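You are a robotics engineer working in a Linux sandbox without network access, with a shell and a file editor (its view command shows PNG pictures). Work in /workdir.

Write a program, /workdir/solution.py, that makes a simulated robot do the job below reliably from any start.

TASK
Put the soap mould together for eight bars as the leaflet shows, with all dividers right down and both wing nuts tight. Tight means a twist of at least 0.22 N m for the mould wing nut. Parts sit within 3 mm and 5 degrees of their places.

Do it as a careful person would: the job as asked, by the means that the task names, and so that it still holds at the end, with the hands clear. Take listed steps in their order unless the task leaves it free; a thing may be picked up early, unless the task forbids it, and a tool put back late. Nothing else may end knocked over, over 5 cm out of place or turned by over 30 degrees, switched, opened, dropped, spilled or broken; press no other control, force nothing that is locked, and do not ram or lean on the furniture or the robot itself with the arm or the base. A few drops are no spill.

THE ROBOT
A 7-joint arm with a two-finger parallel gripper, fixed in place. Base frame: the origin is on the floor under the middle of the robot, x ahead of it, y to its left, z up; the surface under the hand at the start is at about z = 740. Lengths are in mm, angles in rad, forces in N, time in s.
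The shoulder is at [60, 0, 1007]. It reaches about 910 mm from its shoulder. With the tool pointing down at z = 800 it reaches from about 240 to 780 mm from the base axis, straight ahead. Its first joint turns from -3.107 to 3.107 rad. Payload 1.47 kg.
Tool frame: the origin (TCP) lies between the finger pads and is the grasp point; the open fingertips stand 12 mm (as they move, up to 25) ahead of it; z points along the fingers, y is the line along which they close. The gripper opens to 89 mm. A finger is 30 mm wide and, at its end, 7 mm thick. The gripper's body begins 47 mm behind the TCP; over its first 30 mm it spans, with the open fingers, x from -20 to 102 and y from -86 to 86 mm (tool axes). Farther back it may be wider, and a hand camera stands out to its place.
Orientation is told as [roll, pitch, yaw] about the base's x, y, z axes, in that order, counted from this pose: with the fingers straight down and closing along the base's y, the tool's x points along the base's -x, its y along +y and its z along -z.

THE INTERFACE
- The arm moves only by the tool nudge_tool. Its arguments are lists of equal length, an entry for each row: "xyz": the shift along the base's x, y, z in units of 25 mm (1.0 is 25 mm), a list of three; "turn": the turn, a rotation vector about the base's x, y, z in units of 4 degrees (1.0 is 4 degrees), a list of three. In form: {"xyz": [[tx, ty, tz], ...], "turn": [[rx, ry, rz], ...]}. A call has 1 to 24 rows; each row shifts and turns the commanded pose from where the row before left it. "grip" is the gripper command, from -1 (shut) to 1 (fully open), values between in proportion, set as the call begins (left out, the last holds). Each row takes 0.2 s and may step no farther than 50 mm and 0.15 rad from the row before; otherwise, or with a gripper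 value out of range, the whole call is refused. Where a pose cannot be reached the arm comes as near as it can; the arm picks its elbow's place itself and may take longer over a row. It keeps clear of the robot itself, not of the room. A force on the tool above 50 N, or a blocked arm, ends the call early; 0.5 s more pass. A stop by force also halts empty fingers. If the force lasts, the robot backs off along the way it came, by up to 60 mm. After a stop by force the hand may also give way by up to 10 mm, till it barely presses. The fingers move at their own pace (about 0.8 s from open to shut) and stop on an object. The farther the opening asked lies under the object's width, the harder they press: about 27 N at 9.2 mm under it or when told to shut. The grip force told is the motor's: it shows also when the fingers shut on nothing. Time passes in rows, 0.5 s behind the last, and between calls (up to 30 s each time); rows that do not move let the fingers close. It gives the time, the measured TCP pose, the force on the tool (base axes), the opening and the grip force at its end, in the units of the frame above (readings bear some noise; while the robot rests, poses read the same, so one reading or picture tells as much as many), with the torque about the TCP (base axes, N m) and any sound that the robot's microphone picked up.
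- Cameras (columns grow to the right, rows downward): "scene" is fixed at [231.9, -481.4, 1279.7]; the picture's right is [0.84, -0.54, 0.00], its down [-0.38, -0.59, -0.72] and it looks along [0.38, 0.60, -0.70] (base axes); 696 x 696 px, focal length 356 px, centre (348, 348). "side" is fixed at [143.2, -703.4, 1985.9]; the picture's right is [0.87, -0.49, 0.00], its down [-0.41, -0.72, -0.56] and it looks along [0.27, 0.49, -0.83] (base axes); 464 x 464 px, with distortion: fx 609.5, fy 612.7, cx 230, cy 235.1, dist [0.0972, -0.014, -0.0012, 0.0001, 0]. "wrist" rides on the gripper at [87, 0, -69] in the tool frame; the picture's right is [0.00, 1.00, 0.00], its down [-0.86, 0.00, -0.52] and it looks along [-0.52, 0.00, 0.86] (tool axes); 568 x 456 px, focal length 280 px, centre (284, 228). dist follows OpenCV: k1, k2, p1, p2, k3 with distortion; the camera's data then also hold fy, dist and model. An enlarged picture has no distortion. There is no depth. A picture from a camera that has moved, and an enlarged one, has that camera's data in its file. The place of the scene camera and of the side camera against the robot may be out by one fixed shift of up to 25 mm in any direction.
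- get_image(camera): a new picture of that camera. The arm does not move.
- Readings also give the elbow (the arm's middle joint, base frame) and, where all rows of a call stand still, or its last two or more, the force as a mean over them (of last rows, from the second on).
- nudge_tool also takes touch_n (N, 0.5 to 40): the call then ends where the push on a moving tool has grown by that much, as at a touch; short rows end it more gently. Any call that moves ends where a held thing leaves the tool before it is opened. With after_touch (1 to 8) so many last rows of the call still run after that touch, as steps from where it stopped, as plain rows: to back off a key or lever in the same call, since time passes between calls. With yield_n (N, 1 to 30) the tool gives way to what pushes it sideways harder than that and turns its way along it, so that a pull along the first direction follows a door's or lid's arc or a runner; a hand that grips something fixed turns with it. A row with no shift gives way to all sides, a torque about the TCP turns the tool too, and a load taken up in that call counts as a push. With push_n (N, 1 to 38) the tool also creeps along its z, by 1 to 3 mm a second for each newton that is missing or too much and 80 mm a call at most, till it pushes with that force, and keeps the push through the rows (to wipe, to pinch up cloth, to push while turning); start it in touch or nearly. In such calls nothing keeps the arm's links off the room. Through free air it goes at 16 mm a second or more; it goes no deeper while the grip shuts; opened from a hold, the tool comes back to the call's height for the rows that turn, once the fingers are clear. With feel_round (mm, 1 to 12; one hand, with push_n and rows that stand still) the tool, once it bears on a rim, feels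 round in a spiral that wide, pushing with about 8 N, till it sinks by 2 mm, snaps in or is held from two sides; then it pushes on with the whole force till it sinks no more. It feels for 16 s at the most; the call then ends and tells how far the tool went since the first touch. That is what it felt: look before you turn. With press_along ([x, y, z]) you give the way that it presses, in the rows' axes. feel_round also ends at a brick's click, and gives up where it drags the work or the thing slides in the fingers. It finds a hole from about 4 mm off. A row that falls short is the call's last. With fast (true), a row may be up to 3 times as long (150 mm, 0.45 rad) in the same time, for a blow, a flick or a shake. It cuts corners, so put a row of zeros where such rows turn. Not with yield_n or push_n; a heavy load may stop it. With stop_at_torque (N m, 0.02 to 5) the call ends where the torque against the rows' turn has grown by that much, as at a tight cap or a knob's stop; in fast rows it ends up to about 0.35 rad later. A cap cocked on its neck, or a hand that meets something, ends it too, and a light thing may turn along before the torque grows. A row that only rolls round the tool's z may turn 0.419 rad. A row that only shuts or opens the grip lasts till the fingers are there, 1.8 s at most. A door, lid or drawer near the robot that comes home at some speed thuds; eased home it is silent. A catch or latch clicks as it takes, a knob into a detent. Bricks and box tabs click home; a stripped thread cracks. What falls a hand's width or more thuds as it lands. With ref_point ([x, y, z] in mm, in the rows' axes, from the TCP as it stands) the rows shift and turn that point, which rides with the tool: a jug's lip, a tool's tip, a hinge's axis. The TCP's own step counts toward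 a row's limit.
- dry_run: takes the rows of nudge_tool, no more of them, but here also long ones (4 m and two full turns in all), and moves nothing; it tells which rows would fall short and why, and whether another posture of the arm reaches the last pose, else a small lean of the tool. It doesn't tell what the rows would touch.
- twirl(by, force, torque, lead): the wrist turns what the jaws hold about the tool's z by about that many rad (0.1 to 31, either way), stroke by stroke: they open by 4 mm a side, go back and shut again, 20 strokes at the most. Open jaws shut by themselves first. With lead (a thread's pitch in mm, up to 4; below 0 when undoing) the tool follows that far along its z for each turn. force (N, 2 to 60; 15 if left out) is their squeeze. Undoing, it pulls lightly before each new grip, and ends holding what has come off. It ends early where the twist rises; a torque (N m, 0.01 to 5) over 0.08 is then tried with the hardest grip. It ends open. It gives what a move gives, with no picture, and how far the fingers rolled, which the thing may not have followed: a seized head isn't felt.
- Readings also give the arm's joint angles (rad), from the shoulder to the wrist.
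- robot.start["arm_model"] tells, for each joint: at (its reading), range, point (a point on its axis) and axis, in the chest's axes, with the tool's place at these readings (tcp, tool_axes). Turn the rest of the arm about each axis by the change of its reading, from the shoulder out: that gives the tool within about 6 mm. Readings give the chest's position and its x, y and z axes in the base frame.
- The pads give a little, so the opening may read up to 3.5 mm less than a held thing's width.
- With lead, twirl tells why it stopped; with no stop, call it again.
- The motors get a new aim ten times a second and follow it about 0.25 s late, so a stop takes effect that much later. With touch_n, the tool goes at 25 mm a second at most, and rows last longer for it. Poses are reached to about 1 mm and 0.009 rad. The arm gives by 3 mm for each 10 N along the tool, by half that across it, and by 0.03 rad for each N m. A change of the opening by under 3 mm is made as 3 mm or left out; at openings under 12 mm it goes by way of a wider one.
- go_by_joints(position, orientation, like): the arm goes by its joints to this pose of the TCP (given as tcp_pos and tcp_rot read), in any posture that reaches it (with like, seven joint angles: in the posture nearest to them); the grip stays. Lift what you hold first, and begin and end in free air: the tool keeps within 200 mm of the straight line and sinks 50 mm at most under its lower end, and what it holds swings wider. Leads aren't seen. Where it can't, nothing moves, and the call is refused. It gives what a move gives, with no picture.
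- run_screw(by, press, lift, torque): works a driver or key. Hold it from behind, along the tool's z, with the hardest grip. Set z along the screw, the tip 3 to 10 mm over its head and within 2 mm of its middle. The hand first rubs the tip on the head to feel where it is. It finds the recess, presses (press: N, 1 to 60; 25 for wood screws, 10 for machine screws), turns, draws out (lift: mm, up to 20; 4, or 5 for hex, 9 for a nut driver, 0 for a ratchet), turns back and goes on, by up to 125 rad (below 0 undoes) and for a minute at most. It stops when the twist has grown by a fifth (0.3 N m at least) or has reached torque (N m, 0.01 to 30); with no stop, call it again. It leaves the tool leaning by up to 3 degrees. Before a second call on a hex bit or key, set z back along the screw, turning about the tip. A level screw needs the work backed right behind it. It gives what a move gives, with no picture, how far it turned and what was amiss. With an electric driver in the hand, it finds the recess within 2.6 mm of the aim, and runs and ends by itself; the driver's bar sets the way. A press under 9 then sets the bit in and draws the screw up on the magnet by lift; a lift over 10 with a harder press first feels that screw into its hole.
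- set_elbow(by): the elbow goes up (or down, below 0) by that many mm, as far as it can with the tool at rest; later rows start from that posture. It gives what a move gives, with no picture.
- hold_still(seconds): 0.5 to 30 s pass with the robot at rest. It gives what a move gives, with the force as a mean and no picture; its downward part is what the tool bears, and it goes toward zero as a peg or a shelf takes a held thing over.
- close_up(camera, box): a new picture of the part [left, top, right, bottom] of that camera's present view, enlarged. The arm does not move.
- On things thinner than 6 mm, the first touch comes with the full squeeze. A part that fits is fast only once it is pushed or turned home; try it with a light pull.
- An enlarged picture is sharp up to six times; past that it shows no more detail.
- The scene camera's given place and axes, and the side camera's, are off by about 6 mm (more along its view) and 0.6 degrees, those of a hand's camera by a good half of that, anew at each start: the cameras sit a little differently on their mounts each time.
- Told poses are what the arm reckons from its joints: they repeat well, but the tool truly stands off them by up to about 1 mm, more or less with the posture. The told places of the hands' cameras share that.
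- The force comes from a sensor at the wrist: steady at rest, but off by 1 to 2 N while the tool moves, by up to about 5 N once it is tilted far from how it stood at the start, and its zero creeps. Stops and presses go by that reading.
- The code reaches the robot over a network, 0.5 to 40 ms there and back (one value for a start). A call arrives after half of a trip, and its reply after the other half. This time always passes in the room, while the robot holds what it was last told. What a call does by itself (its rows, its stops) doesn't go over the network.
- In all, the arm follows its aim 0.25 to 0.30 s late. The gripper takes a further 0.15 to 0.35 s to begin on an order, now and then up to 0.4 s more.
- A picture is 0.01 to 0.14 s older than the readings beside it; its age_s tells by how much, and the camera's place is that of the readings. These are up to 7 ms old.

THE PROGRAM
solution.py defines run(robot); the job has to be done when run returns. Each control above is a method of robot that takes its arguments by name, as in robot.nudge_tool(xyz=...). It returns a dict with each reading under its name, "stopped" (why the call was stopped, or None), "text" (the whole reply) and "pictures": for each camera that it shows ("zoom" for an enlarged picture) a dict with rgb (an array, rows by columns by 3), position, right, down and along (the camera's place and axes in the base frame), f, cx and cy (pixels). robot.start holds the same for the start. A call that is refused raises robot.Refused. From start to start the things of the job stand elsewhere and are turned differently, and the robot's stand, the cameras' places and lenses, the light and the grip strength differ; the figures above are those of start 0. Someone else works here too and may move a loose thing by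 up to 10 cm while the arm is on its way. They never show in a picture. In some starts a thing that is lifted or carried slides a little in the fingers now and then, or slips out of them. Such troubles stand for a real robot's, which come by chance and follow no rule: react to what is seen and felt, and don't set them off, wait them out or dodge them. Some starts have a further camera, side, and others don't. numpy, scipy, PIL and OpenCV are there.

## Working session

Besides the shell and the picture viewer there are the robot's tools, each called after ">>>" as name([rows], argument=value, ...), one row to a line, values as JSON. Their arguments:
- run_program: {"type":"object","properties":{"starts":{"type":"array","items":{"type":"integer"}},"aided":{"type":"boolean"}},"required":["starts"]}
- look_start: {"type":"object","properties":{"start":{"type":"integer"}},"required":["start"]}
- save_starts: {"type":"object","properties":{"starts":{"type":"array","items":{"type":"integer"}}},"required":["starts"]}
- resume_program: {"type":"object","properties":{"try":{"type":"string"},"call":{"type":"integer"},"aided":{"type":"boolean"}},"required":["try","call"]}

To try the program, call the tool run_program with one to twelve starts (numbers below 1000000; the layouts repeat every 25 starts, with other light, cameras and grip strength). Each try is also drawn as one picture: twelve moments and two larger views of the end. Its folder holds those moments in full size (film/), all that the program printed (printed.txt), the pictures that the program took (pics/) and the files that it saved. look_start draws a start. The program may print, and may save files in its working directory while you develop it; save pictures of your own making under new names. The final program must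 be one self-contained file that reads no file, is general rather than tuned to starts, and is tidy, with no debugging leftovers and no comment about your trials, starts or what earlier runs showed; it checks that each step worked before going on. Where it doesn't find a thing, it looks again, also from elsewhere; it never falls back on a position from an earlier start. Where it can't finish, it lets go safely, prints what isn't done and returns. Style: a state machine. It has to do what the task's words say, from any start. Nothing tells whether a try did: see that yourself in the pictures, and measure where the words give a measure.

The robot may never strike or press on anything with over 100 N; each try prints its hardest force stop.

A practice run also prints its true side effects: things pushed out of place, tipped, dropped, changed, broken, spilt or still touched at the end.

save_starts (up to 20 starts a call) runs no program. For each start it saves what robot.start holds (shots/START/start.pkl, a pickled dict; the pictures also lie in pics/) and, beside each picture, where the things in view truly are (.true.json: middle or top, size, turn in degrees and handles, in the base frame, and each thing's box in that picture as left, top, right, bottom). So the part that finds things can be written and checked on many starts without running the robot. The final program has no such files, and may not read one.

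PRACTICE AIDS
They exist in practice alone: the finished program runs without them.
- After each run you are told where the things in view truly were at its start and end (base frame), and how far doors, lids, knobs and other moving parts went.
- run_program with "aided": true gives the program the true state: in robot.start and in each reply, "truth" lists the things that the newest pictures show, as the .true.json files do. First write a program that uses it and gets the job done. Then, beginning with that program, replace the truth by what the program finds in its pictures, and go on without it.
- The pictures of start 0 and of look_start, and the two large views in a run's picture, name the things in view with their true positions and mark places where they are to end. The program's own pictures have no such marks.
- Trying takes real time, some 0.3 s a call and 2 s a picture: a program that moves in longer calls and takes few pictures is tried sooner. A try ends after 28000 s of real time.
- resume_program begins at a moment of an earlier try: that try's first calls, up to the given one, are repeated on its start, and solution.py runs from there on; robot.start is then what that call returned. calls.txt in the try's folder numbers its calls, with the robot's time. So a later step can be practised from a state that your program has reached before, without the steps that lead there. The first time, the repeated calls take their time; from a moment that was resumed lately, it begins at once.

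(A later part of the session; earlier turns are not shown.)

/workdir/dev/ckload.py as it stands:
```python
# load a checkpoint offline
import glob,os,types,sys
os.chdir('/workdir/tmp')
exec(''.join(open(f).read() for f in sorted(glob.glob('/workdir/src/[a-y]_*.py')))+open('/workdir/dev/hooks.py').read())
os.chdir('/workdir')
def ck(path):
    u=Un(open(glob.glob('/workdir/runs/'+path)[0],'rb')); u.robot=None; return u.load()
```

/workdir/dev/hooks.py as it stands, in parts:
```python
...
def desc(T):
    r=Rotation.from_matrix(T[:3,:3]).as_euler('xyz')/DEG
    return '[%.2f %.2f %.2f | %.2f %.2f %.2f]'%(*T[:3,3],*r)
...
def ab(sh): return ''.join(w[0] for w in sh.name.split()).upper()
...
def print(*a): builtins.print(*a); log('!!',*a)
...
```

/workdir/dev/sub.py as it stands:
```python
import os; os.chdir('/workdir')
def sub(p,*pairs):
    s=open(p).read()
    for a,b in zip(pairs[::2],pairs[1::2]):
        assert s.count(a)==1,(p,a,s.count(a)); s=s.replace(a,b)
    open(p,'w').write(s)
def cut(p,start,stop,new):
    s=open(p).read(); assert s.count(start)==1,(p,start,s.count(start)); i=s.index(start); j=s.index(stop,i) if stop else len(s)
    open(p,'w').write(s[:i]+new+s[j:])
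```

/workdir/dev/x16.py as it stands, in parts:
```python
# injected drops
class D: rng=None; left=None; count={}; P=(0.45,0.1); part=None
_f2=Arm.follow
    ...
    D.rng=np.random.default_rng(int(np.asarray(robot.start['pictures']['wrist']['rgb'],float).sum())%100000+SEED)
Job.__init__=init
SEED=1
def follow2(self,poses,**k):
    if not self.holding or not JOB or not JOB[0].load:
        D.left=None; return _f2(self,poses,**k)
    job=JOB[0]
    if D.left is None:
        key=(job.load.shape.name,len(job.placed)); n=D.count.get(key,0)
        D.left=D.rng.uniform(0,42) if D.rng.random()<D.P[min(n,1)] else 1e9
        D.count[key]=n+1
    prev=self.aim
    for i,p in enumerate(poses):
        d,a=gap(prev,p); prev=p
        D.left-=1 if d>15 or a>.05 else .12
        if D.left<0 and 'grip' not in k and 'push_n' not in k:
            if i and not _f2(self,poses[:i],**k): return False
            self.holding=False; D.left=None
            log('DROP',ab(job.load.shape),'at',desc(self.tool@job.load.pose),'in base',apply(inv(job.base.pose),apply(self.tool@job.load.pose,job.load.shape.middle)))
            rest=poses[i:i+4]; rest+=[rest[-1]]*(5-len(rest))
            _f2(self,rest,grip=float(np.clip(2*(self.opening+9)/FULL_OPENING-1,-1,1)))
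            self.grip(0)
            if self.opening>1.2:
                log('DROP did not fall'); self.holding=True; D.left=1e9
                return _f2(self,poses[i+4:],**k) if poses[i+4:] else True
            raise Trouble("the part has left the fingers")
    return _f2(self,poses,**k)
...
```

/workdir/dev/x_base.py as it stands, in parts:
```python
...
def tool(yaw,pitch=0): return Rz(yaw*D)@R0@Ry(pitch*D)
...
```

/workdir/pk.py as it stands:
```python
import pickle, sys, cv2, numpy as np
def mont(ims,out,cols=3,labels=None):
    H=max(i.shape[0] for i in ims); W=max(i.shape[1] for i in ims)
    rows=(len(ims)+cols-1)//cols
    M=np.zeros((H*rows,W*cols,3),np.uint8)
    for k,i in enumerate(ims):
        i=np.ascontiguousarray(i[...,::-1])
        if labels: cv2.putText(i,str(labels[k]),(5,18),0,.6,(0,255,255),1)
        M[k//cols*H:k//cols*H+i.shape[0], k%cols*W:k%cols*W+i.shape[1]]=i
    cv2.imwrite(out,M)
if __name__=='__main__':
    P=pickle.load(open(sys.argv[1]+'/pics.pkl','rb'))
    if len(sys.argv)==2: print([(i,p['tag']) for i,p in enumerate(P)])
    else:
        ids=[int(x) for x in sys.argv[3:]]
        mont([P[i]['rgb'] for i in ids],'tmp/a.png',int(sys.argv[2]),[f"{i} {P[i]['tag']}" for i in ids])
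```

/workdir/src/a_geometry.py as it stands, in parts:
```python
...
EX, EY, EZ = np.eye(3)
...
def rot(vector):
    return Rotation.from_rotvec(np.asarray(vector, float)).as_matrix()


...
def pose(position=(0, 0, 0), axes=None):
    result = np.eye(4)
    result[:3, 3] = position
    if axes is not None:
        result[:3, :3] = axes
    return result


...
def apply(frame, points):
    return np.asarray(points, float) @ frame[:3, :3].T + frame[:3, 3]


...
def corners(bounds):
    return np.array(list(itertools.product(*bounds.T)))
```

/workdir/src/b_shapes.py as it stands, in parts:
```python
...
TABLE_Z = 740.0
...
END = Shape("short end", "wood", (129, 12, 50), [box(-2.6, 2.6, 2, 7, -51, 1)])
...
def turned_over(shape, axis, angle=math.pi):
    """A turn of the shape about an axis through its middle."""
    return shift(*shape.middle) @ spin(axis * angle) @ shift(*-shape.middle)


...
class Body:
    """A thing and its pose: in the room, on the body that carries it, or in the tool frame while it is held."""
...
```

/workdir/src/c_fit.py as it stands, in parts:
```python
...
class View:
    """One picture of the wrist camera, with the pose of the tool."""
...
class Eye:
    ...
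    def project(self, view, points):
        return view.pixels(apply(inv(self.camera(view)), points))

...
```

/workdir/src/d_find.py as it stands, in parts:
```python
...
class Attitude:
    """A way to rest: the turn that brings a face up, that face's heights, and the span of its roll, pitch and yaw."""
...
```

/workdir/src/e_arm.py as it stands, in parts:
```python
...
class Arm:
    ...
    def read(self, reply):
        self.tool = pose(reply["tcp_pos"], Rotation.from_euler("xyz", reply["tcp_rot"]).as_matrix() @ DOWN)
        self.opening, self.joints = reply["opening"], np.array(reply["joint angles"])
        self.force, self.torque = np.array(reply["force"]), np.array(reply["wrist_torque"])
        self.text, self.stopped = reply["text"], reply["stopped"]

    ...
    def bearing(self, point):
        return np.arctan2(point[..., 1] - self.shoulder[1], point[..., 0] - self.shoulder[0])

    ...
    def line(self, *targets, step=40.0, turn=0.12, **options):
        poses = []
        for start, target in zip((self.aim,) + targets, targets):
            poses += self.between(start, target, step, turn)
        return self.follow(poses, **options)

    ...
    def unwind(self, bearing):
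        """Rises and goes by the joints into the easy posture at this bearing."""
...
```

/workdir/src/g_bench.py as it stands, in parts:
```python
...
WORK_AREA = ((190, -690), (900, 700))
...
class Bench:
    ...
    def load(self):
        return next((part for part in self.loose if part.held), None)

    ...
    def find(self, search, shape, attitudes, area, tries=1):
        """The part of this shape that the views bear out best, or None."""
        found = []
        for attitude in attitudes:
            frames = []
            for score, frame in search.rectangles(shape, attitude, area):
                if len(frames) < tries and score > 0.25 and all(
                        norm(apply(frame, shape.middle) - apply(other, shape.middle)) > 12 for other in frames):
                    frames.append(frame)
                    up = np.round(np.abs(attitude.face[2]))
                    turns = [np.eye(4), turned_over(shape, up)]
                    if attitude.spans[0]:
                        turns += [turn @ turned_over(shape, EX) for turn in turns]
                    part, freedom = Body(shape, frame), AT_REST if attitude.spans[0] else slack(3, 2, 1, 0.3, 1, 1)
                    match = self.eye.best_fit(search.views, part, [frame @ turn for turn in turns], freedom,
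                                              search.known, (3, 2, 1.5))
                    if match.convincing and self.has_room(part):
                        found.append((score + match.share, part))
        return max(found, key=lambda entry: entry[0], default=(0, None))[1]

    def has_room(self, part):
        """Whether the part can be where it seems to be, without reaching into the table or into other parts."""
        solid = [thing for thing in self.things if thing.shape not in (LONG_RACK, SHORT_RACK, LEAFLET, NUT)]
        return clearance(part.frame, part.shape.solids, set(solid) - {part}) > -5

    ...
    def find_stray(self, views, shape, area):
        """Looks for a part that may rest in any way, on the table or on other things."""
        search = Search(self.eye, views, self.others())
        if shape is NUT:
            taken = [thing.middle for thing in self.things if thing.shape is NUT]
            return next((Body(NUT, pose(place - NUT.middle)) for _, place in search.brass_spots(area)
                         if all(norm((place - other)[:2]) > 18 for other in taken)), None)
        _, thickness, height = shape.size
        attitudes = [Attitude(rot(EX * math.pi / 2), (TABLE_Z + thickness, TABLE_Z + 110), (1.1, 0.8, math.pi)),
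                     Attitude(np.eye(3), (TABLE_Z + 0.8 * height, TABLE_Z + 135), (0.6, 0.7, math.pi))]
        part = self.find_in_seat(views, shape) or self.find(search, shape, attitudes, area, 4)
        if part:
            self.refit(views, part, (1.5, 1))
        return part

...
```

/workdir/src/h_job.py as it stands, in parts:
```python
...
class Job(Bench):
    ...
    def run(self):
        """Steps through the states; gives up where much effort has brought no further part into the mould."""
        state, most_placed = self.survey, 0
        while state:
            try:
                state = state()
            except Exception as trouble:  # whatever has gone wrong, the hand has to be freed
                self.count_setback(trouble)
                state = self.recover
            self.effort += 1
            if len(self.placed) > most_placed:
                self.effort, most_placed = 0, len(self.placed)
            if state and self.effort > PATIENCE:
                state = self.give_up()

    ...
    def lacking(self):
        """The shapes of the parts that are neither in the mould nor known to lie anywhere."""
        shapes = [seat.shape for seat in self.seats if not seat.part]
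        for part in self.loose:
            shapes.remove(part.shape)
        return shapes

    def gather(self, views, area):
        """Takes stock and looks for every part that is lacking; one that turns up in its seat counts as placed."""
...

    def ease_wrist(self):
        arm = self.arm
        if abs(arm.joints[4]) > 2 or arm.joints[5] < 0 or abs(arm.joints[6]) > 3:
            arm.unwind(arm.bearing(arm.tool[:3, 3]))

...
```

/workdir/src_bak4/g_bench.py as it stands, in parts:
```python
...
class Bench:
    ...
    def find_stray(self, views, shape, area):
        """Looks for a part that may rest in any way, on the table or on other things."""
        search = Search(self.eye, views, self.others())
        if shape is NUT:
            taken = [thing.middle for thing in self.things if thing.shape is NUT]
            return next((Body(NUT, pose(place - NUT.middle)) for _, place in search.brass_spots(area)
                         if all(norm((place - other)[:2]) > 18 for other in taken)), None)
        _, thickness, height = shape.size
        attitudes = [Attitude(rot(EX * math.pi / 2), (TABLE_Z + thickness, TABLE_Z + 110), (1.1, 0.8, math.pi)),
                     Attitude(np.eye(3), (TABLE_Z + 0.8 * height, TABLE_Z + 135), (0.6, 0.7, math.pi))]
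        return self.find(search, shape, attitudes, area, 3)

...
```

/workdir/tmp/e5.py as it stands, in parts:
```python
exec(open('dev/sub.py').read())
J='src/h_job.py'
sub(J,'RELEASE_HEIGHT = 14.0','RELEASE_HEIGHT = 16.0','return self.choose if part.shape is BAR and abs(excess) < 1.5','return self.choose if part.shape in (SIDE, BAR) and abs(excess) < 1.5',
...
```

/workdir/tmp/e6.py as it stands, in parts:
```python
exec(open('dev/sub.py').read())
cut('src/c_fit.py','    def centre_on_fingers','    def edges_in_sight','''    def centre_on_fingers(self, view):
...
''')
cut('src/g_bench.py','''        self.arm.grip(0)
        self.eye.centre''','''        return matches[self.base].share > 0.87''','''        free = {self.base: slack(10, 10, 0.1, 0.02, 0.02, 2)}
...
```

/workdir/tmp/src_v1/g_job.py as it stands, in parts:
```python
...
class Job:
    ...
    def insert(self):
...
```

```bash
cd /workdir && cat >> dev/ckload.py <<'EOF'
def views_of(run,idx):
    P=pickle.load(open('/workdir/runs/%s/views.pkl'%run,'rb')); out=[]
    for i in idx:
        v=View.__new__(View); v.__dict__.update(P[i]); v._keys={}; v.rgb=np.float32(cv2.imdecode(P[i]['png'],1)); out.append(v)
    return out
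def regather(run,c,idx,verbose=True):
    global log
    j=ck('%s/ck_%d_search.pkl'%(run,c)); j.misses=[]; V=views_of(run,idx); place=j.scene if j.scene is not None else np.array([500,0,0])
    old=log
    if verbose: log=lambda *a: builtins.print(' '.join(map(str,a))[:110]) if a[0].strip().split()[0] in('rect','best') else None
    before=list(j.loose)+j.placed; t=time.time(); j.gather(V,(place[:2]-230,place[:2]+230) if j.scene is not None else WORK_AREA); log=old
    builtins.print('==>',run,c,'%.0fs'%(time.time()-t),[(ab(p.shape),desc(p.frame),p in j.placed) for p in j.loose+j.placed if p not in before],'lacking',[ab(s) for s in j.lacking()])
    return j,V
EOF
cat > /tmp/t2.py <<'EOF'
exec(open('/workdir/dev/ckload.py').read())
regather('030_start6',180,range(26,30),0); regather('030_start25',135,range(21,25),0); regather('030_start1',92,range(14,18),0)
cs=sorted(int(f.split('_')[-2]) for f in glob.glob('runs/030_start9/ck_*_search.pkl')); print(cs[:7])
regather('030_start9',cs[0],range(17,21)); regather('030_start9',cs[1],range(29,33),0);  regather('030_start9',cs[4],range(53,57),0)
EOF
python3 /tmp/t2.py; ./sv 4 0.8 030_start9:17n 030_start9:18n 030_start9:19n 030_start9:20n
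```

```text
==> 030_start6 180 2s [('SE', '[544.60 -104.32 810.98 | -1.79 -0.23 -1.16]', True)] lacking []
==> 030_start25 135 2s [('SE', '[422.70 99.39 810.55 | 1.14 0.07 -100.58]', True)] lacking []
==> 030_start1 92 7s [('LS', '[593.67 230.81 770.99 | 89.70 -1.06 88.26]', False)] lacking []
[119, 192, 221, 250, 334, 365, 465]
  best v[17, 18, 19, 20] SE 45/254 e1 [336.68 75.64 845.92 | -0.02 -0.10 -85.76] d[336.68  75.64 845.92  -0.09
  best v[17, 18, 19, 20] SE 96/400 e22 [552.69 92.13 820.48 | 0.04 -1.69 94.55] d[552.69  92.13 820.48   1.42 
  rect SE 0.23 [473.28 50.67 802.32 | 100.28 -4.39 3.86]
  rect SE 0.36 [369.46 137.53 863.34 | 6.99 -40.09 -84.88]
  best v[17, 18, 19, 20] SE 138/519 e33 [369.74 137.78 865.38 | 8.87 -37.85 -84.80] d[ 1.14  0.5   1.65  1.93 
  best v[17, 18, 19, 20] SE 128/455 e18 [369.38 126.99 873.53 | -25.87 -37.04 -81.15] d[-1.16 -0.64 -1.33  0.0
  best v[17, 18, 19, 20] SE 135/427 e22 [348.35 103.94 831.09 | 151.45 -38.11 -80.87] d[  -1.11   -1.54  -50.4
  best v[17, 18, 19, 20] SE 124/470 e24 [370.40 117.91 876.81 | -24.73 36.23 98.65] d[-1.5  -0.47  3.04  1.84 
==> 030_start9 119 5s [] lacking ['SE']
==> 030_start9 192 4s [] lacking ['SE']
==> 030_start9 334 5s [('SE', '[356.98 70.23 790.27 | 107.30 -21.57 -126.74]', False)] lacking []
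```

View /workdir/tmp/a.png

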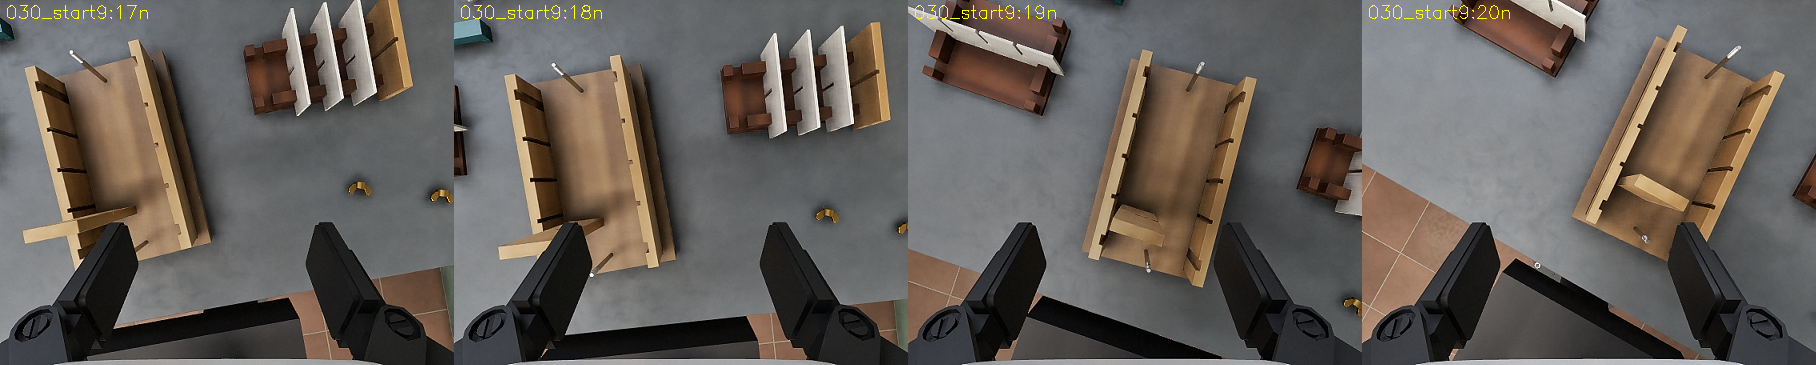

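```bash
cd /workdir && cat > /tmp/e.py <<'EOF'
exec(open('dev/sub.py').read())
sub('src/g_bench.py','''                    up = np.round(np.abs(attitude.face[2]))
                    turns = [np.eye(4), turned_over(shape, up)]
                    if attitude.spans[0]:
                        turns += [turn @ turned_over(shape, EX) for turn in turns]
''','''                    turns = [np.eye(4)] + [turned_over(shape, axis) for axis in (np.eye(3) if attitude.spans[0] else [EZ])]
''','''        _, thickness, height = shape.size
        attitudes = [Attitude(rot(EX * math.pi / 2), (TABLE_Z + thickness, TABLE_Z + 110), (1.1, 0.8, math.pi)),
                     Attitude(np.eye(3), (TABLE_Z + 0.8 * height, TABLE_Z + 135), (0.6, 0.7, math.pi))]
''','''        length, thickness, height = shape.size
        attitudes = [Attitude(rot(EX * math.pi / 2), TABLE_Z + np.array((thickness, 120)), (1.1, 1.1, math.pi)),
                     Attitude(np.eye(3), TABLE_Z + np.array((0.8 * height, 145)), (0.6, 1.1, math.pi)),
                     Attitude(rot(EY * math.pi / 2), TABLE_Z + np.array((0.75 * length, length + 35)), (0.6, 0.6, math.pi))]
''')
EOF
python3 /tmp/e.py; cat > /tmp/t2.py <<'EOF'
exec(open('/workdir/dev/ckload.py').read())
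regather('030_start9',119,range(17,21)); regather('030_start9',192,range(29,33),0);  regather('030_start9',334,range(53,57),0)
EOF
python3 /tmp/t2.py | cut -c1-130
```

```text
  best v[17, 18, 19, 20] SE 45/254 e1 [336.68 75.64 845.92 | -0.02 -0.10 -85.76] d[336.68  75.64 845.92  -0.09
  best v[17, 18, 19, 20] SE 96/400 e22 [552.69 92.13 820.48 | 0.04 -1.69 94.55] d[552.69  92.13 820.48   1.42 
  rect SE 0.25 [354.68 101.85 777.12 | 90.45 -1.93 93.82]
  rect SE 0.46 [370.98 113.36 880.80 | -17.87 -52.53 -82.89]
  best v[17, 18, 19, 20] SE 54/294 e12 [360.33 73.11 852.91 | 160.00 -49.31 -79.77] d[   1.36   -0.19  -50.09 
  best v[17, 18, 19, 20] SE 139/451 e34 [374.75 88.36 845.55 | -177.86 39.85 99.63] d[  -1.34   -1.16  -52.15 
  best v[17, 18, 19, 20] SE 47/298 e16 [368.19 131.56 857.19 | 22.61 59.02 99.44] d[  -3.31   -0.79   -1.07   
  best v[17, 18, 19, 20] SE 73/328 e22 [384.02 87.88 838.02 | 174.43 55.85 103.57] d[   2.46   -0.5   -49.56  
  rect SE 0.59 [385.10 106.38 829.07 | -157.53 65.40 -64.42]
  best v[17, 18, 19, 20] SE 103/164 e103 [386.86 61.51 846.52 | 21.31 66.95 -62.88] d[  1.31  -0.66 -48.15 177
  best v[17, 18, 19, 20] SE 97/168 e97 [376.98 66.26 841.07 | -1.75 -68.60 96.03] d[ -0.1    0.24 -48.24   0.3
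  best v[17, 18, 19, 20] SE 109/464 e90 [398.88 108.63 826.89 | 149.44 -50.67 135.20] d[   1.66    0.54  -52.9
  best v[17, 18, 19, 20] SE 98/168 e98 [376.29 122.13 815.67 | -168.40 69.77 -73.86] d[ -1.68  -0.71 -51.57 17
==> 030_start9 119 6s [] lacking ['SE']
==> 030_start9 192 5s [] lacking ['SE']
==> 030_start9 334 6s [('SE', '[398.51 46.05 804.09 | 72.72 21.57 53.26]', False)] lacking []
```

```bash
cd /workdir && cat >> dev/ckload.py <<'EOF'
sys.path.insert(0,'/workdir')
from pk import mont
def wire(j,V,bodies,k=2,half=110,cols=4):
    ims=[]
    for v in V:
        im=cv2.resize(np.clip(v.rgb,0,255).astype(np.uint8),None,fx=k,fy=k,interpolation=cv2.INTER_CUBIC)
        for b,col in zip(bodies,((255,0,0),(0,0,255),(0,255,0))):
            c=(j.eye.project(v,apply(b.frame,corners(b.shape.bounds)))+.5)*k-.5
            for a in range(8):
                for m in (1,2,4):
                    if not a&m: cv2.line(im,tuple(np.int32(c[a]*8)),tuple(np.int32(c[a|m]*8)),col,1,cv2.LINE_AA,3)
        u=np.int32(j.eye.project(v,bodies[0].middle)*k); h=half*k
        ims.append(np.pad(im,((3*h,3*h),(3*h,3*h),(0,0)))[u[1]+2*h:u[1]+4*h,u[0]+2*h:u[0]+4*h])
    mont(ims,'/workdir/tmp/a.png',cols,[str(v.n) for v in V])
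def P(*a): return pose(a[:3],Rotation.from_euler('xyz',a[3:],degrees=True).as_matrix())
EOF
cat > /tmp/t2.py <<'EOF'
exec(open('/workdir/dev/ckload.py').read())
j,V=regather('030_start9',119,range(17,21),0)
wire(j,V,[Body(END,P(376.98,66.26,841.07,-1.75,-68.60,96.03))],2,100)
EOF
python3 /tmp/t2.py | cut -c1-130
```

```text
==> 030_start9 119 6s [] lacking ['SE']
```

View /workdir/tmp/a.png

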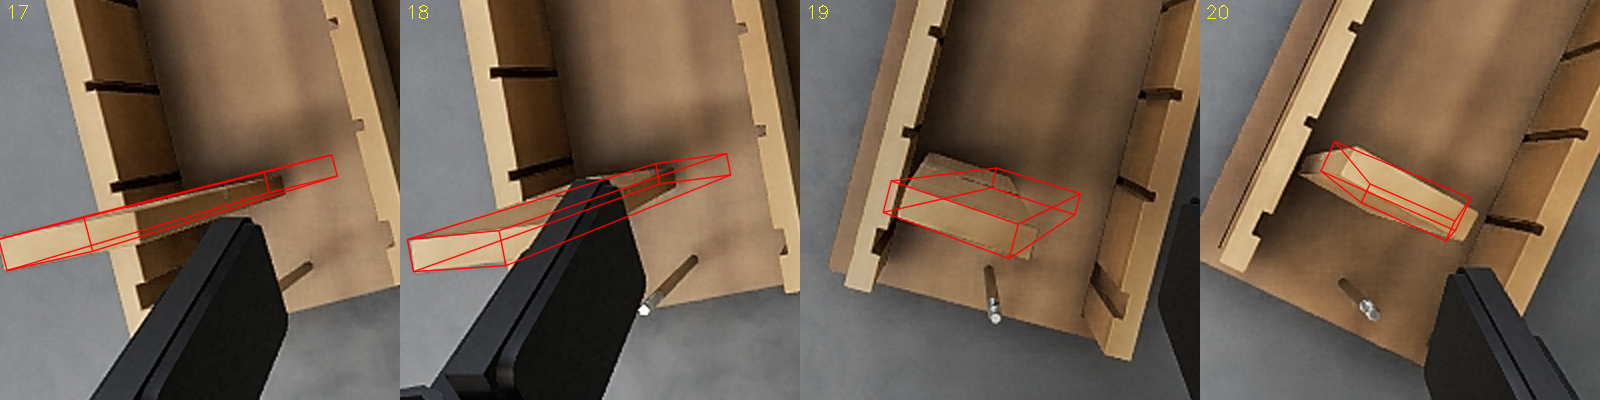

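```bash
cd /workdir && cat > /tmp/e.py <<'EOF'
exec(open('dev/sub.py').read())
cut('src/g_bench.py','        length, thickness, height = shape.size\n','        part = self.find_in_seat','''        attitudes = []
        for face, rise, spans in ((rot(EX * math.pi / 2), 110, (1.1, 1.1)), (np.eye(3), 95, (0.6, 1.1)),
                                  (rot(EY * math.pi / 2), 35, (0.5, 0.5))):
            top = TABLE_Z + abs(face[2] @ shape.size)
            attitudes += [Attitude(face, (top, top + min(rise, 75)), (0.02, 0.02, math.pi)),
                          Attitude(face, (0.8 * top + 0.2 * TABLE_Z, top + rise), (*spans, math.pi))]
''')
sub('src/g_bench.py','attitudes, area, 4)','attitudes, area, 3)')
sub('src/h_job.py','''        state, most_placed = self.survey, 0
''','''        state, most_placed = self.survey, 0
''','''                state = self.recover
            self.effort += 1''','''                state = self.break_out if state == self.recover else self.recover
            self.effort += 1''','''    def ease_wrist(self):''','''    def break_out(self):
        """Goes by the joints into an easy posture where the hand cannot be led out of the one that it is in."""
        self.arm.unwind(self.arm.bearing(self.arm.tool[:3, 3]))
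        return self.recover

    def ease_wrist(self):''')
EOF
python3 /tmp/e.py; cat > /tmp/t2.py <<'EOF'
exec(open('/workdir/dev/ckload.py').read())
regather('030_start9',119,range(17,21),0); regather('030_start9',192,range(29,33),0);  regather('030_start9',334,range(53,57),0); regather('030_start9',221,range(35,39),0);regather('030_start9',250,range(40,44),0);regather('030_start1',92,range(14,18),0)
EOF
python3 /tmp/t2.py | cut -c1-130; grep -n "symmetry\|plan.seat\b" dev/hooks.py | cut -c1-80
```

```text
==> 030_start9 119 10s [('SE', '[372.45 129.65 825.09 | -172.18 89.39 -81.22]', False)] lacking []
==> 030_start9 192 8s [('SE', '[533.79 71.07 843.67 | 43.68 67.08 55.49]', False)] lacking []
==> 030_start9 334 9s [('SE', '[398.51 46.05 804.10 | 72.72 21.57 53.26]', False)] lacking []
==> 030_start9 221 10s [('SE', '[288.37 80.35 764.37 | 91.21 -16.34 -0.58]', False)] lacking []
==> 030_start9 250 9s [('SE', '[381.17 413.02 746.00 | 90.00 -0.00 -72.94]', False)] lacking []
==> 030_start1 92 12s [('LS', '[537.69 232.51 770.70 | 90.30 1.06 -91.74]', False)] lacking []
92:                    log('==',name,'#%d'%CALLS[0],*([ab(self.plan.part.shape),
```

```bash
cd /workdir && cat > /tmp/t2.py <<'EOF'
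exec(open('/workdir/dev/ckload.py').read())
j,V=regather('030_start9',192,range(29,33),1)
wire(j,V,[j.loose[-1]],2,100)
EOF
python3 /tmp/t2.py | cut -c1-110 | awk '/best/{for(i=1;i<=NF;i++) if($i ~ /^[0-9]+\/[0-9]+$/){split($i,b,"/"); if(b[1]<0.6*b[2]) next}} {print}'
```

```text
  rect SE 0.27 [301.80 83.91 772.81 | 88.85 -0.72 -85.30]
  rect SE 0.33 [374.62 79.54 850.39 | 96.55 -14.75 89.90]
  rect SE 0.32 [332.96 81.90 857.57 | 0.83 -0.98 94.37]
  rect SE 0.36 [234.27 431.14 856.54 | -17.01 48.76 115.99]
  best v[29, 30, 31, 32] SE 83/91 e0 [479.32 18.75 809.19 | -25.11 0.37 4.13] d[  -0.      1.31   -6.17   -0.2
  best v[29, 30, 31, 32] SE 107/138 e3 [422.81 14.98 809.94 | -27.96 -0.01 4.25] d[ -0.91   0.48  -7.02   0.43
  rect SE 0.38 [329.35 130.18 822.64 | 135.01 88.38 -48.25]
  rect SE 0.40 [684.80 180.99 823.06 | -138.73 50.37 -108.89]
  best v[29, 30, 31, 32] SE 36/47 e36 [533.32 71.18 844.65 | 43.33 67.09 55.10] d[  1.83   1.19 -49.63 178.95 
==> 030_start9 192 8s [('SE', '[533.79 71.07 843.67 | 43.68 67.08 55.49]', False)] lacking []
```

View /workdir/tmp/a.png

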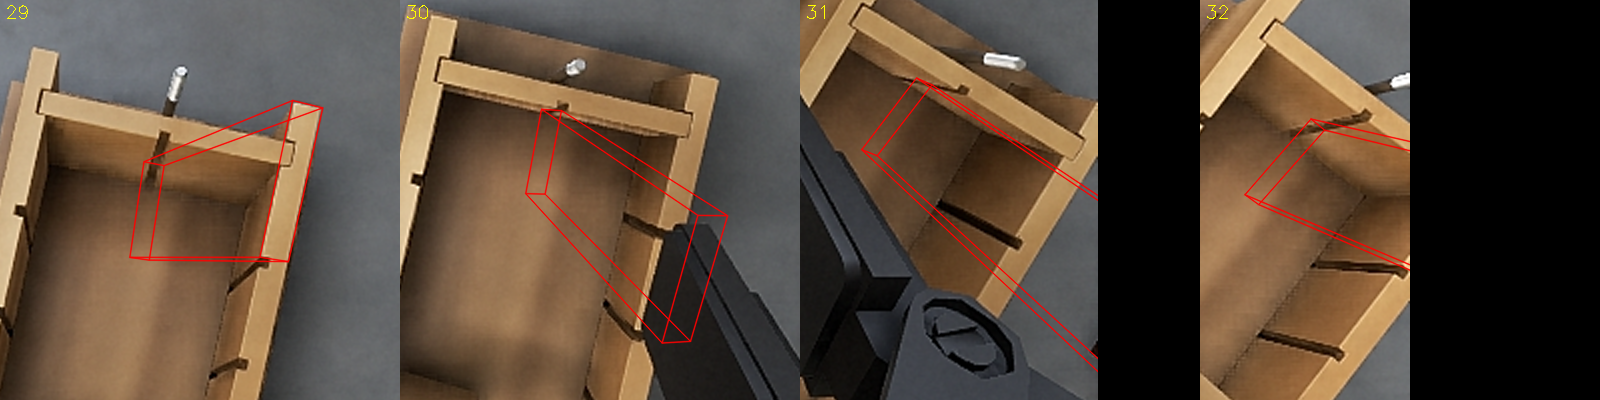

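```bash
cd /workdir && cat > /tmp/e.py <<'EOF'
exec(open('dev/sub.py').read())
sub('src/g_bench.py','if match.convincing and self.has_room(part):','if match.convincing and match.seen > 70 * bool(attitude.spans[0]) and self.has_room(part):')
sub('dev/x16.py','D.left=D.rng.uniform(0,42) if D.rng.random()<D.P[min(n,1)] else 1e9','D.left=D.rng.uniform(0,36) if D.rng.random()<D.P[min(n,1)] and len(job.placed)>=D.first else 1e9',
'Job.__init__=init','    D.first=FIRST[D.rng.integers(len(FIRST))]\nJob.__init__=init\nFIRST=(0,2,4,5,8)','P=(0.45,0.1)','P=(0.65,0.05)')
EOF
python3 /tmp/e.py; ./mk dev/x16.py
```

```text
(no output)
```

>>> run_program(starts=[26,31,33,34,35,2])

```text
start 26: the program ran to its end; ended at 575 s after 350 calls; force stops 0; side effects: mould spine is still touched; picture: runs/031_start26/film.png
truly, at the start (base frame, mm): soap mould base middle [590.0, -1.0, 786.0], turned 30.0 degrees; long mould side middle [729.0, 339.0, 768.0], turned -100.0 degrees; long mould side middle [381.0, 279.0, 772.0], turned -152.0 degrees; short mould end middle [535.0, -187.0, 771.0], turned -180.0 degrees; short mould end middle [535.0, -363.0, 771.0], turned 0.0 degrees; long divider middle [535.0, 332.0, 771.0], turned -90.0 degrees; cross divider middle [535.0, -231.0, 771.0], turned 0.0 degrees; cross divider middle [535.0, -275.0, 771.0], turned 0.0 degrees; cross divider middle [535.0, -319.0, 771.0], turned 0.0 degrees; teal clamp bar middle [636.0, 307.0, 750.0], turned -93.0 degrees; teal clamp bar middle [708.0, -234.0, 750.0], turned -165.0 degrees; mould wing nut middle [530.0, -491.0, 748.0], turned 10.0 degrees; mould wing nut middle [477.0, -424.0, 749.0], turned 20.0 degrees
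truly, at the end (base frame, mm): soap mould base middle [590.0, 0.0, 786.0], turned 30.0 degrees; long mould side middle [624.0, -59.0, 783.0], turned 30.0 degrees; long mould side middle [557.0, 58.0, 783.0], turned -150.0 degrees; short mould end middle [685.0, 53.0, 786.0], turned 120.0 degrees; short mould end middle [497.0, -55.0, 786.0], turned -60.0 degrees; long divider middle [457.0, 256.0, 939.0], turned 4.0 degrees; cross divider middle [535.0, -231.0, 771.0], turned 0.0 degrees; cross divider middle [535.0, -275.0, 771.0], turned 0.0 degrees; cross divider middle [535.0, -319.0, 771.0], turned 0.0 degrees; teal clamp bar middle [636.0, 307.0, 750.0], turned -93.0 degrees; teal clamp bar middle [708.0, -234.0, 750.0], turned -165.0 degrees; mould wing nut middle [530.0, -491.0, 748.0], turned 10.0 degrees; mould wing nut middle [477.0, -424.0, 749.0], turned 20.0 degrees
Setback: the part has left the fingers
Setback: the part has left the fingers
Setback: the part has left the fingers
Setback: the arm falls short of a pose
Setback: the arm falls short of a pose
Setback: it found no way there; nothing moved
Setback: the arm falls short of a pose
Setback: it found no way there; nothing moved
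Setback: the arm falls short of a pose
Setback: it found no way there; nothing moved
Setback: the arm falls short of a pose
Setback: the arm falls short of a pose
Setback: the arm falls short of a pose
Setback: the arm falls short of a pose
Setback: the arm falls short of a pose
Setback: it found no way there; nothing moved
Setback: the arm falls short of a pose
Setback: it found no way there; nothing moved
Setback: the arm falls short of a pose
Setback: the arm falls short of a pose
Setback: the arm falls short of a pose
Setback: the arm falls short of a pose
Setback: the arm falls short of a pose
Setback: the arm falls short of a pose
Not done: the long divider, a cross divider, a cross divider, a cross divider, a clamp bar, a clamp bar, a wing nut, a wing nut
The hand may not be clear: the arm falls short of a pose

start 31: the program ran to its end; ended at 1894 s after 1176 calls; force stops 0; side effects: none; picture: runs/031_start31/film.png
truly, at the start (base frame, mm): soap mould base middle [546.0, 3.0, 786.0], turned 89.0 degrees; long mould side middle [286.0, 143.0, 768.0], turned -67.0 degrees; long mould side middle [585.0, 332.0, 774.0], turned 90.0 degrees; short mould end middle [535.0, -187.0, 771.0], turned -180.0 degrees; short mould end middle [535.0, -363.0, 771.0], turned 0.0 degrees; long divider middle [535.0, 332.0, 771.0], turned -90.0 degrees; cross divider middle [535.0, -231.0, 771.0], turned 0.0 degrees; cross divider middle [535.0, -275.0, 771.0], turned 0.0 degrees; cross divider middle [535.0, -319.0, 771.0], turned 0.0 degrees; teal clamp bar middle [671.0, 317.0, 750.0], turned -74.0 degrees; teal clamp bar middle [695.0, -182.0, 750.0], turned 103.0 degrees; mould wing nut middle [441.0, -416.0, 748.0], turned 148.0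 degrees; mould wing nut middle [583.0, -479.0, 748.0], turned -19.0 degrees
truly, at the end (base frame, mm): soap mould base middle [546.0, 2.0, 786.0], turned 90.0 degrees; long mould side middle [479.0, 2.0, 783.0], turned -90.0 degrees; long mould side middle [613.0, 2.0, 783.0], turned 90.0 degrees; short mould end middle [547.0, 110.0, 786.0], turned 180.0 degrees; short mould end middle [546.0, -106.0, 786.0], turned 0.0 degrees; long divider middle [547.0, 1.0, 786.0], turned -90.0 degrees; cross divider middle [546.0, -51.0, 786.0], turned 0.0 degrees; cross divider middle [546.0, 1.0, 786.0], turned 0.0 degrees; cross divider middle [547.0, 53.0, 786.0], turned 180.0 degrees; teal clamp bar middle [546.0, -120.0, 813.0], turned 180.0 degrees; teal clamp bar middle [547.0, 123.0, 813.0], turned 0.0 degrees; mould wing nut middle [546.0, -120.0, 832.0], turned 58.0 degrees; mould wing nut middle [547.0, 124.0, 832.0], turned -100.0 degrees; soap mould leaflet middle [890.0, 112.0, 873.0], turned -100.0 degrees
Setback: the part has left the fingers
Setback: the part has left the fingers
Setback: the arm falls short of a pose
Setback: the arm falls short of a pose
Setback: the part has left the fingers
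Setback: a cross divider is not where it was
Setback: the part has left the fingers
Setback: the part has left the fingers
Setback: the part has left the fingers
The mould is together.

start 33: the program ran to its end; ended at 1941 s after 1023 calls; force stops 0; side effects: none; picture: runs/031_start33/film.png
truly, at the start (base frame, mm): soap mould base middle [484.0, 200.0, 786.0], turned -167.0 degrees; long mould side middle [402.0, 368.0, 768.0], turned -175.0 degrees; long mould side middle [585.0, 532.0, 774.0], turned 90.0 degrees; short mould end middle [535.0, 13.0, 771.0], turned -180.0 degrees; short mould end middle [535.0, -163.0, 771.0], turned 0.0 degrees; long divider middle [535.0, 532.0, 771.0], turned -90.0 degrees; cross divider middle [535.0, -31.0, 771.0], turned 0.0 degrees; cross divider middle [535.0, -75.0, 771.0], turned 0.0 degrees; cross divider middle [535.0, -119.0, 771.0], turned 0.0 degrees; teal clamp bar middle [740.0, 408.0, 750.0], turned 56.0 degrees; teal clamp bar middle [664.0, -96.0, 750.0], turned 73.0 degrees; mould wing nut middle [319.0, -240.0, 748.0], turned -46.0 degrees; mould wing nut middle [731.0, -261.0, 748.0], turned -88.0 degrees
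truly, at the end (base frame, mm): soap mould base middle [484.0, 200.0, 786.0], turned -167.0 degrees; long mould side middle [469.0, 266.0, 783.0], turned -167.0 degrees; long mould side middle [500.0, 135.0, 783.0], turned 13.0 degrees; short mould end middle [379.0, 175.0, 786.0], turned -77.0 degrees; short mould end middle [590.0, 226.0, 786.0], turned -77.0 degrees; long divider middle [485.0, 201.0, 786.0], turned 13.0 degrees; cross divider middle [535.0, 212.0, 786.0], turned 103.0 degrees; cross divider middle [484.0, 200.0, 786.0], turned 103.0 degrees; cross divider middle [434.0, 188.0, 786.0], turned -77.0 degrees; teal clamp bar middle [684.0, 108.0, 750.0], turned 62.0 degrees; teal clamp bar middle [366.0, 174.0, 813.0], turned 103.0 degrees; mould wing nut middle [319.0, -240.0, 748.0], turned -46.0 degrees; mould wing nut middle [731.0, -261.0, 748.0], turned -88.0 degrees; soap mould leaflet middle [946.0, 256.0, 873.0], turned -92.0 degrees
Setback: the part has left the fingers
Setback: the long divider does not find its second groove
Setback: the long divider has to be gripped anew
Setback: the arm falls short of a pose
Setback: the long divider has to be gripped anew
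Setback: the long divider does not find its second groove
Setback: the long divider has to be gripped anew
Setback: the long divider does not find its second groove
Setback: the long divider has to be gripped anew
Setback: the part has left the fingers
Setback: the part has left the fingers
Setback: a clamp bar has no room round it for the fingers
Setback: a clamp bar has no room round it for the fingers
Setback: a clamp bar has no room round it for the fingers
Setback: a clamp bar has no room round it for the fingers
Setback: a clamp bar has no room round it for the fingers
Setback: a clamp bar has no room round it for the fingers
Setback: a clamp bar has no room round it for the fingers
Setback: a clamp bar has no room round it for the fingers
Setback: a clamp bar has no room round it for the fingers
Setback: a clamp bar has no room round it for the fingers
Setback: a clamp bar has no room round it for the fingers
Setback: a clamp bar has no room round it for the fingers
Setback: a clamp bar has no room round it for the fingers
Setback: a clamp bar has no room round it for the fingers
Setback: a clamp bar has no room round it for the fingers
Setback: a clamp bar has no room round it for the fingers
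Setback: a clamp bar has no room round it for the fingers
Setback: a clamp bar has no room round it for the fingers
Setback: a clamp bar has no room round it for the fingers
Not done: a clamp bar, a wing nut, a wing nut

start 34: the program ran to its end; ended at 1275 s after 718 calls; force stops 0; side effects: none; picture: runs/031_start34/film.png
truly, at the start (base frame, mm): soap mould base middle [446.0, 84.0, 786.0], turned 4.0 degrees; long mould side middle [435.0, 406.0, 768.0], turned -90.0 degrees; long mould side middle [585.0, 382.0, 774.0], turned 90.0 degrees; short mould end middle [535.0, -137.0, 771.0], turned -180.0 degrees; short mould end middle [535.0, -313.0, 771.0], turned 0.0 degrees; long divider middle [535.0, 382.0, 771.0], turned -90.0 degrees; cross divider middle [535.0, -181.0, 771.0], turned 0.0 degrees; cross divider middle [535.0, -225.0, 771.0], turned 0.0 degrees; cross divider middle [535.0, -269.0, 771.0], turned 0.0 degrees; teal clamp bar middle [673.0, 317.0, 750.0], turned -86.0 degrees; teal clamp bar middle [826.0, -237.0, 750.0], turned -151.0 degrees; mould wing nut middle [311.0, -374.0, 748.0], turned -107.0 degrees; mould wing nut middle [345.0, -253.0, 748.0], turned -106.0 degrees; soap mould leaflet middle [881.0, 83.0, 873.0], turned -74.0 degrees
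truly, at the end (base frame, mm): soap mould base middle [446.0, 84.0, 786.0], turned 4.0 degrees; long mould side middle [441.0, 151.0, 783.0], turned -176.0 degrees; long mould side middle [451.0, 17.0, 783.0], turned 4.0 degrees; short mould end middle [338.0, 76.0, 786.0], turned -86.0 degrees; short mould end middle [553.0, 91.0, 786.0], turned 94.0 degrees; long divider middle [446.0, 84.0, 786.0], turned -176.0 degrees; cross divider middle [497.0, 87.0, 786.0], turned -86.0 degrees; cross divider middle [394.0, 80.0, 786.0], turned 94.0 degrees; cross divider middle [446.0, 84.0, 786.0], turned 94.0 degrees; teal clamp bar middle [548.0, 267.0, 750.0], turned 9.0 degrees; teal clamp bar middle [693.0, -132.0, 750.0], turned -152.0 degrees; mould wing nut middle [311.0, -374.0, 748.0], turned -107.0 degrees; mould wing nut middle [345.0, -253.0, 748.0], turned -106.0 degrees; soap mould leaflet middle [881.0, 83.0, 873.0], turned -74.0 degrees
Setback: the part has left the fingers
Setback: the part has left the fingers
Setback: a clamp bar is not where it was
Setback: the part has left the fingers
Setback: not to be found: clamp bar
Setback: a clamp bar has no room round it for the fingers
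Setback: a clamp bar is not where it was
Setback: not to be found: clamp bar
Setback: a clamp bar has no room round it for the fingers
Setback: a clamp bar has no room round it for the fingers
Setback: a clamp bar has no room round it for the fingers
Setback: a clamp bar has no room round it for the fingers
Not done: a clamp bar, a clamp bar, a wing nut, a wing nut

start 35: the program ran to its end; ended at 688 s after 410 calls; force stops 0; side effects: none; picture: runs/031_start35/film.png
truly, at the start (base frame, mm): soap mould base middle [457.0, 117.0, 786.0], turned -168.0 degrees; long mould side middle [392.0, 412.0, 768.0], turned -55.0 degrees; long mould side middle [585.0, 432.0, 774.0], turned 90.0 degrees; short mould end middle [535.0, -87.0, 771.0], turned -180.0 degrees; short mould end middle [535.0, -263.0, 771.0], turned 0.0 degrees; long divider middle [535.0, 432.0, 771.0], turned -90.0 degrees; cross divider middle [535.0, -131.0, 771.0], turned 0.0 degrees; cross divider middle [535.0, -175.0, 771.0], turned 0.0 degrees; cross divider middle [535.0, -219.0, 771.0], turned 0.0 degrees; teal clamp bar middle [756.0, 399.0, 750.0], turned -139.0 degrees; teal clamp bar middle [711.0, -161.0, 750.0], turned 2.0 degrees; mould wing nut middle [503.0, -363.0, 748.0], turned 96.0 degrees; mould wing nut middle [684.0, -255.0, 748.0], turned 130.0 degrees
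truly, at the end (base frame, mm): soap mould base middle [457.0, 117.0, 786.0], turned -168.0 degrees; long mould side middle [444.0, 183.0, 783.0], turned -169.0 degrees; long mould side middle [471.0, 52.0, 783.0], turned 12.0 degrees; short mould end middle [351.0, 96.0, 786.0], turned -79.0 degrees; short mould end middle [615.0, -95.0, 759.0], turned 75.0 degrees; long divider middle [535.0, 432.0, 771.0], turned -90.0 degrees; cross divider middle [514.0, -130.0, 771.0], turned 0.0 degrees; cross divider middle [535.0, -175.0, 771.0], turned 0.0 degrees; cross divider middle [535.0, -219.0, 771.0], turned 0.0 degrees; teal clamp bar middle [756.0, 399.0, 750.0], turned -139.0 degrees; teal clamp bar middle [712.0, -161.0, 750.0], turned 2.0 degrees; mould wing nut middle [503.0, -363.0, 748.0], turned 96.0 degrees; mould wing nut middle [684.0, -255.0, 748.0], turned 130.0 degrees
Setback: the part has left the fingers
Setback: not to be found: short end
Setback: not to be found: short end
Setback: not to be found: short end
Setback: not to be found: short end
Not done: a short end, the long divider, a cross divider, a cross divider, a cross divider, a clamp bar, a clamp bar, a wing nut, a wing nut

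start 2: the program ran to its end; ended at 1461 s after 937 calls; force stops 0; side effects: none; picture: runs/031_start2/film.png
truly, at the start (base frame, mm): soap mould base middle [586.0, 31.0, 786.0], turned -87.0 degrees; long mould side middle [485.0, 332.0, 774.0], turned -90.0 degrees; long mould side middle [354.0, 214.0, 768.0], turned -118.0 degrees; short mould end middle [535.0, -187.0, 771.0], turned -180.0 degrees; short mould end middle [535.0, -363.0, 771.0], turned 0.0 degrees; long divider middle [535.0, 332.0, 771.0], turned -90.0 degrees; cross divider middle [535.0, -231.0, 771.0], turned 0.0 degrees; cross divider middle [535.0, -275.0, 771.0], turned 0.0 degrees; cross divider middle [535.0, -319.0, 771.0], turned 0.0 degrees; teal clamp bar middle [780.0, 247.0, 750.0], turned 19.0 degrees; teal clamp bar middle [672.0, -227.0, 750.0], turned -84.0 degrees; mould wing nut middle [395.0, -508.0, 748.0], turned -56.0 degrees; mould wing nut middle [600.0, -423.0, 748.0], turned -49.0 degrees
truly, at the end (base frame, mm): soap mould base middle [587.0, 31.0, 786.0], turned -87.0 degrees; long mould side middle [654.0, 34.0, 783.0], turned 93.0 degrees; long mould side middle [520.0, 28.0, 783.0], turned -87.0 degrees; short mould end middle [583.0, 140.0, 786.0], turned -178.0 degrees; short mould end middle [592.0, -77.0, 786.0], turned 2.0 degrees; long divider middle [587.0, 31.0, 786.0], turned -88.0 degrees; cross divider middle [585.0, 83.0, 786.0], turned 3.0 degrees; cross divider middle [588.0, 31.0, 786.0], turned 2.0 degrees; cross divider middle [590.0, -21.0, 786.0], turned 2.0 degrees; teal clamp bar middle [593.0, -91.0, 813.0], turned -177.0 degrees; teal clamp bar middle [582.0, 153.0, 813.0], turned 2.0 degrees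; mould wing nut middle [581.0, 153.0, 832.0], turned -122.0 degrees; mould wing nut middle [592.0, -91.0, 832.0], turned -106.0 degrees; soap mould leaflet middle [848.0, -89.0, 873.0], turned -78.0 degrees
Setback: the part has left the fingers
Setback: the part has left the fingers
Setback: the part has left the fingers
Setback: the fingers have not closed on the wing nut
The mould is together.
```

```bash
cd /workdir; for s in 26 31 33 34 35 2; do echo == $s $(grep -E "^DROP" runs/031_start$s/log.txt | awk '{printf "%s ", $2}') $(grep ^cpu runs/031_start$s/log.txt); done; grep -h "falls short" -B1 runs/031_start{26,31,33}/log.txt | grep '^ #' | sed 's/ F .* o[0-9.]* / /; s/out of reach, approached as far as the arm can//' | cut -c1-190 | awk 'NR<4 || NR>16'; ./lgs 031_start26 | grep -v '^ best\|^ rect\|^ fit' | grep -B16 -m1 "falls short" | cut -c1-120
```

```text
== 26 LS SE LD cpu 57.362696756999995 MB 325
== 31 CD did CD CB WN cpu 132.472585541 MB 316
== 33 SE LD did LD did CD CD cpu 407.631454589 MB 324
== 34 CD did CD CD CB cpu 230.466859505 MB 361
== 35 SE cpu 159.069609619 MB 346
== 2 CB WN cpu 68.060095312 MB 325
 #294 n11  p 473.7 256.9 914.9 : row 11 (row 11: the arm is stretched; short by 10.0 mm and 0.07 rad)
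 #296 n16 touch=8 p 473.5 257.4 925.5 : row 4 (row 4: the arm is stretched; short by 5.0 mm and 0.0 rad)
 #300 n16 touch=8 p 471.4 257.2 952.6 : row 2 (row 2: the arm is stretched; short by 4.0 mm and 0.0 rad)
 #350 n6  p 465.1 256.5 943.1 : row 1 (row 1: the arm is stretched; short by 21.0 mm and 0.0 rad)
 #391 n24  p 509.5 220.9 885.9 : row 24 (row 24: the arm is stretched; short by 14.0 mm and 0.105 rad)
 #393 n16 touch=8 p 506.8 219.7 907.5 : row 7 (row 7: the arm is stretched; short by 5.0 mm and 0.0 rad)
 #304 n11  p 694.4 72.3 1054.9 : row 11 (row 11: the arm is stretched; short by 6.0 mm and 0.0 rad)
 #281 n1 p 471.9 184.7 983.1 F -0.2 0.2 0.8 M -0.04 0.03 -0.01 o88.9 e -0.2 0.6 0.7
 #282 n1 p 472.3 183.1 983.0 F -0.3 0.3 0.7 M -0.05 0.03 -0.02 o88.9 e 0.2 -1.0 0.6
== choose #283
== approach #283 LD c1.6 [428.23 280.08 831.94 | -90.00 53.82 0.02]
 #284 n1 grip=0.44 p 472.3 183.2 983.0 F -0.3 0.2 0.7 M -0.03 0.03 -0.01 o63.8 e 0.2 -0.9 0.6
 #285 n21 p 581.1 172.9 837.2 F 0.1 -0.1 0.9 M 0.01 0.01 0.01 o63.8 e -0.3 -0.2 -0.1
 #286 s by=100 p 581.3 172.8 837.5 F 0.1 0.3 0.7 M -0.04 0.02 0.00 o63.8 
 #287 n1 p 581.5 172.7 827.9 F 0.2 0.0 0.8 M 0.00 0.03 0.01 o63.8 e 0.1 -0.4 -0.3
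== take #288
 #289 n2 p 581.8 174.4 809.4 F 0.1 -0.1 0.7 M 0.01 0.01 0.01 o63.8 e 0.3 0.6 -0.2
 #290 n9 touch=5 p 581.4 174.4 773.4 F 0.1 0.0 0.7 M 0.01 0.01 0.01 o63.8 e -0.1 -0.1 -0.2
 #291 n1 grip=-1.0 p 581.4 174.4 773.4 F 0.0 0.2 1.0 M -0.01 -0.01 0.01 o49.8 e -0.1 -0.1 -0.2
 #292 n5 touch=15 p 581.5 174.0 798.3 F 0.0 0.1 0.1 M -0.02 0.01 0.00 o49.8 e -0.0 -0.5 -0.3
== put_down #292
 #293 n24 p 505.0 232.4 914.7 F 0.1 0.2 0.2 M -0.06 -0.05 0.04 o49.8 
 #294 n11 p 473.7 256.9 914.9 F 0.1 0.2 -0.2 M -0.01 -0.03 0.04 o49.8 out of reach, approached as far as the arm can: ro
!! Setback: the arm falls short of a pose
```

```bash
cd /workdir && ./sv 2 1 031_start26:end 031_start33:end 031_start34:end 031_start35:end
```

```text
(no output)
```

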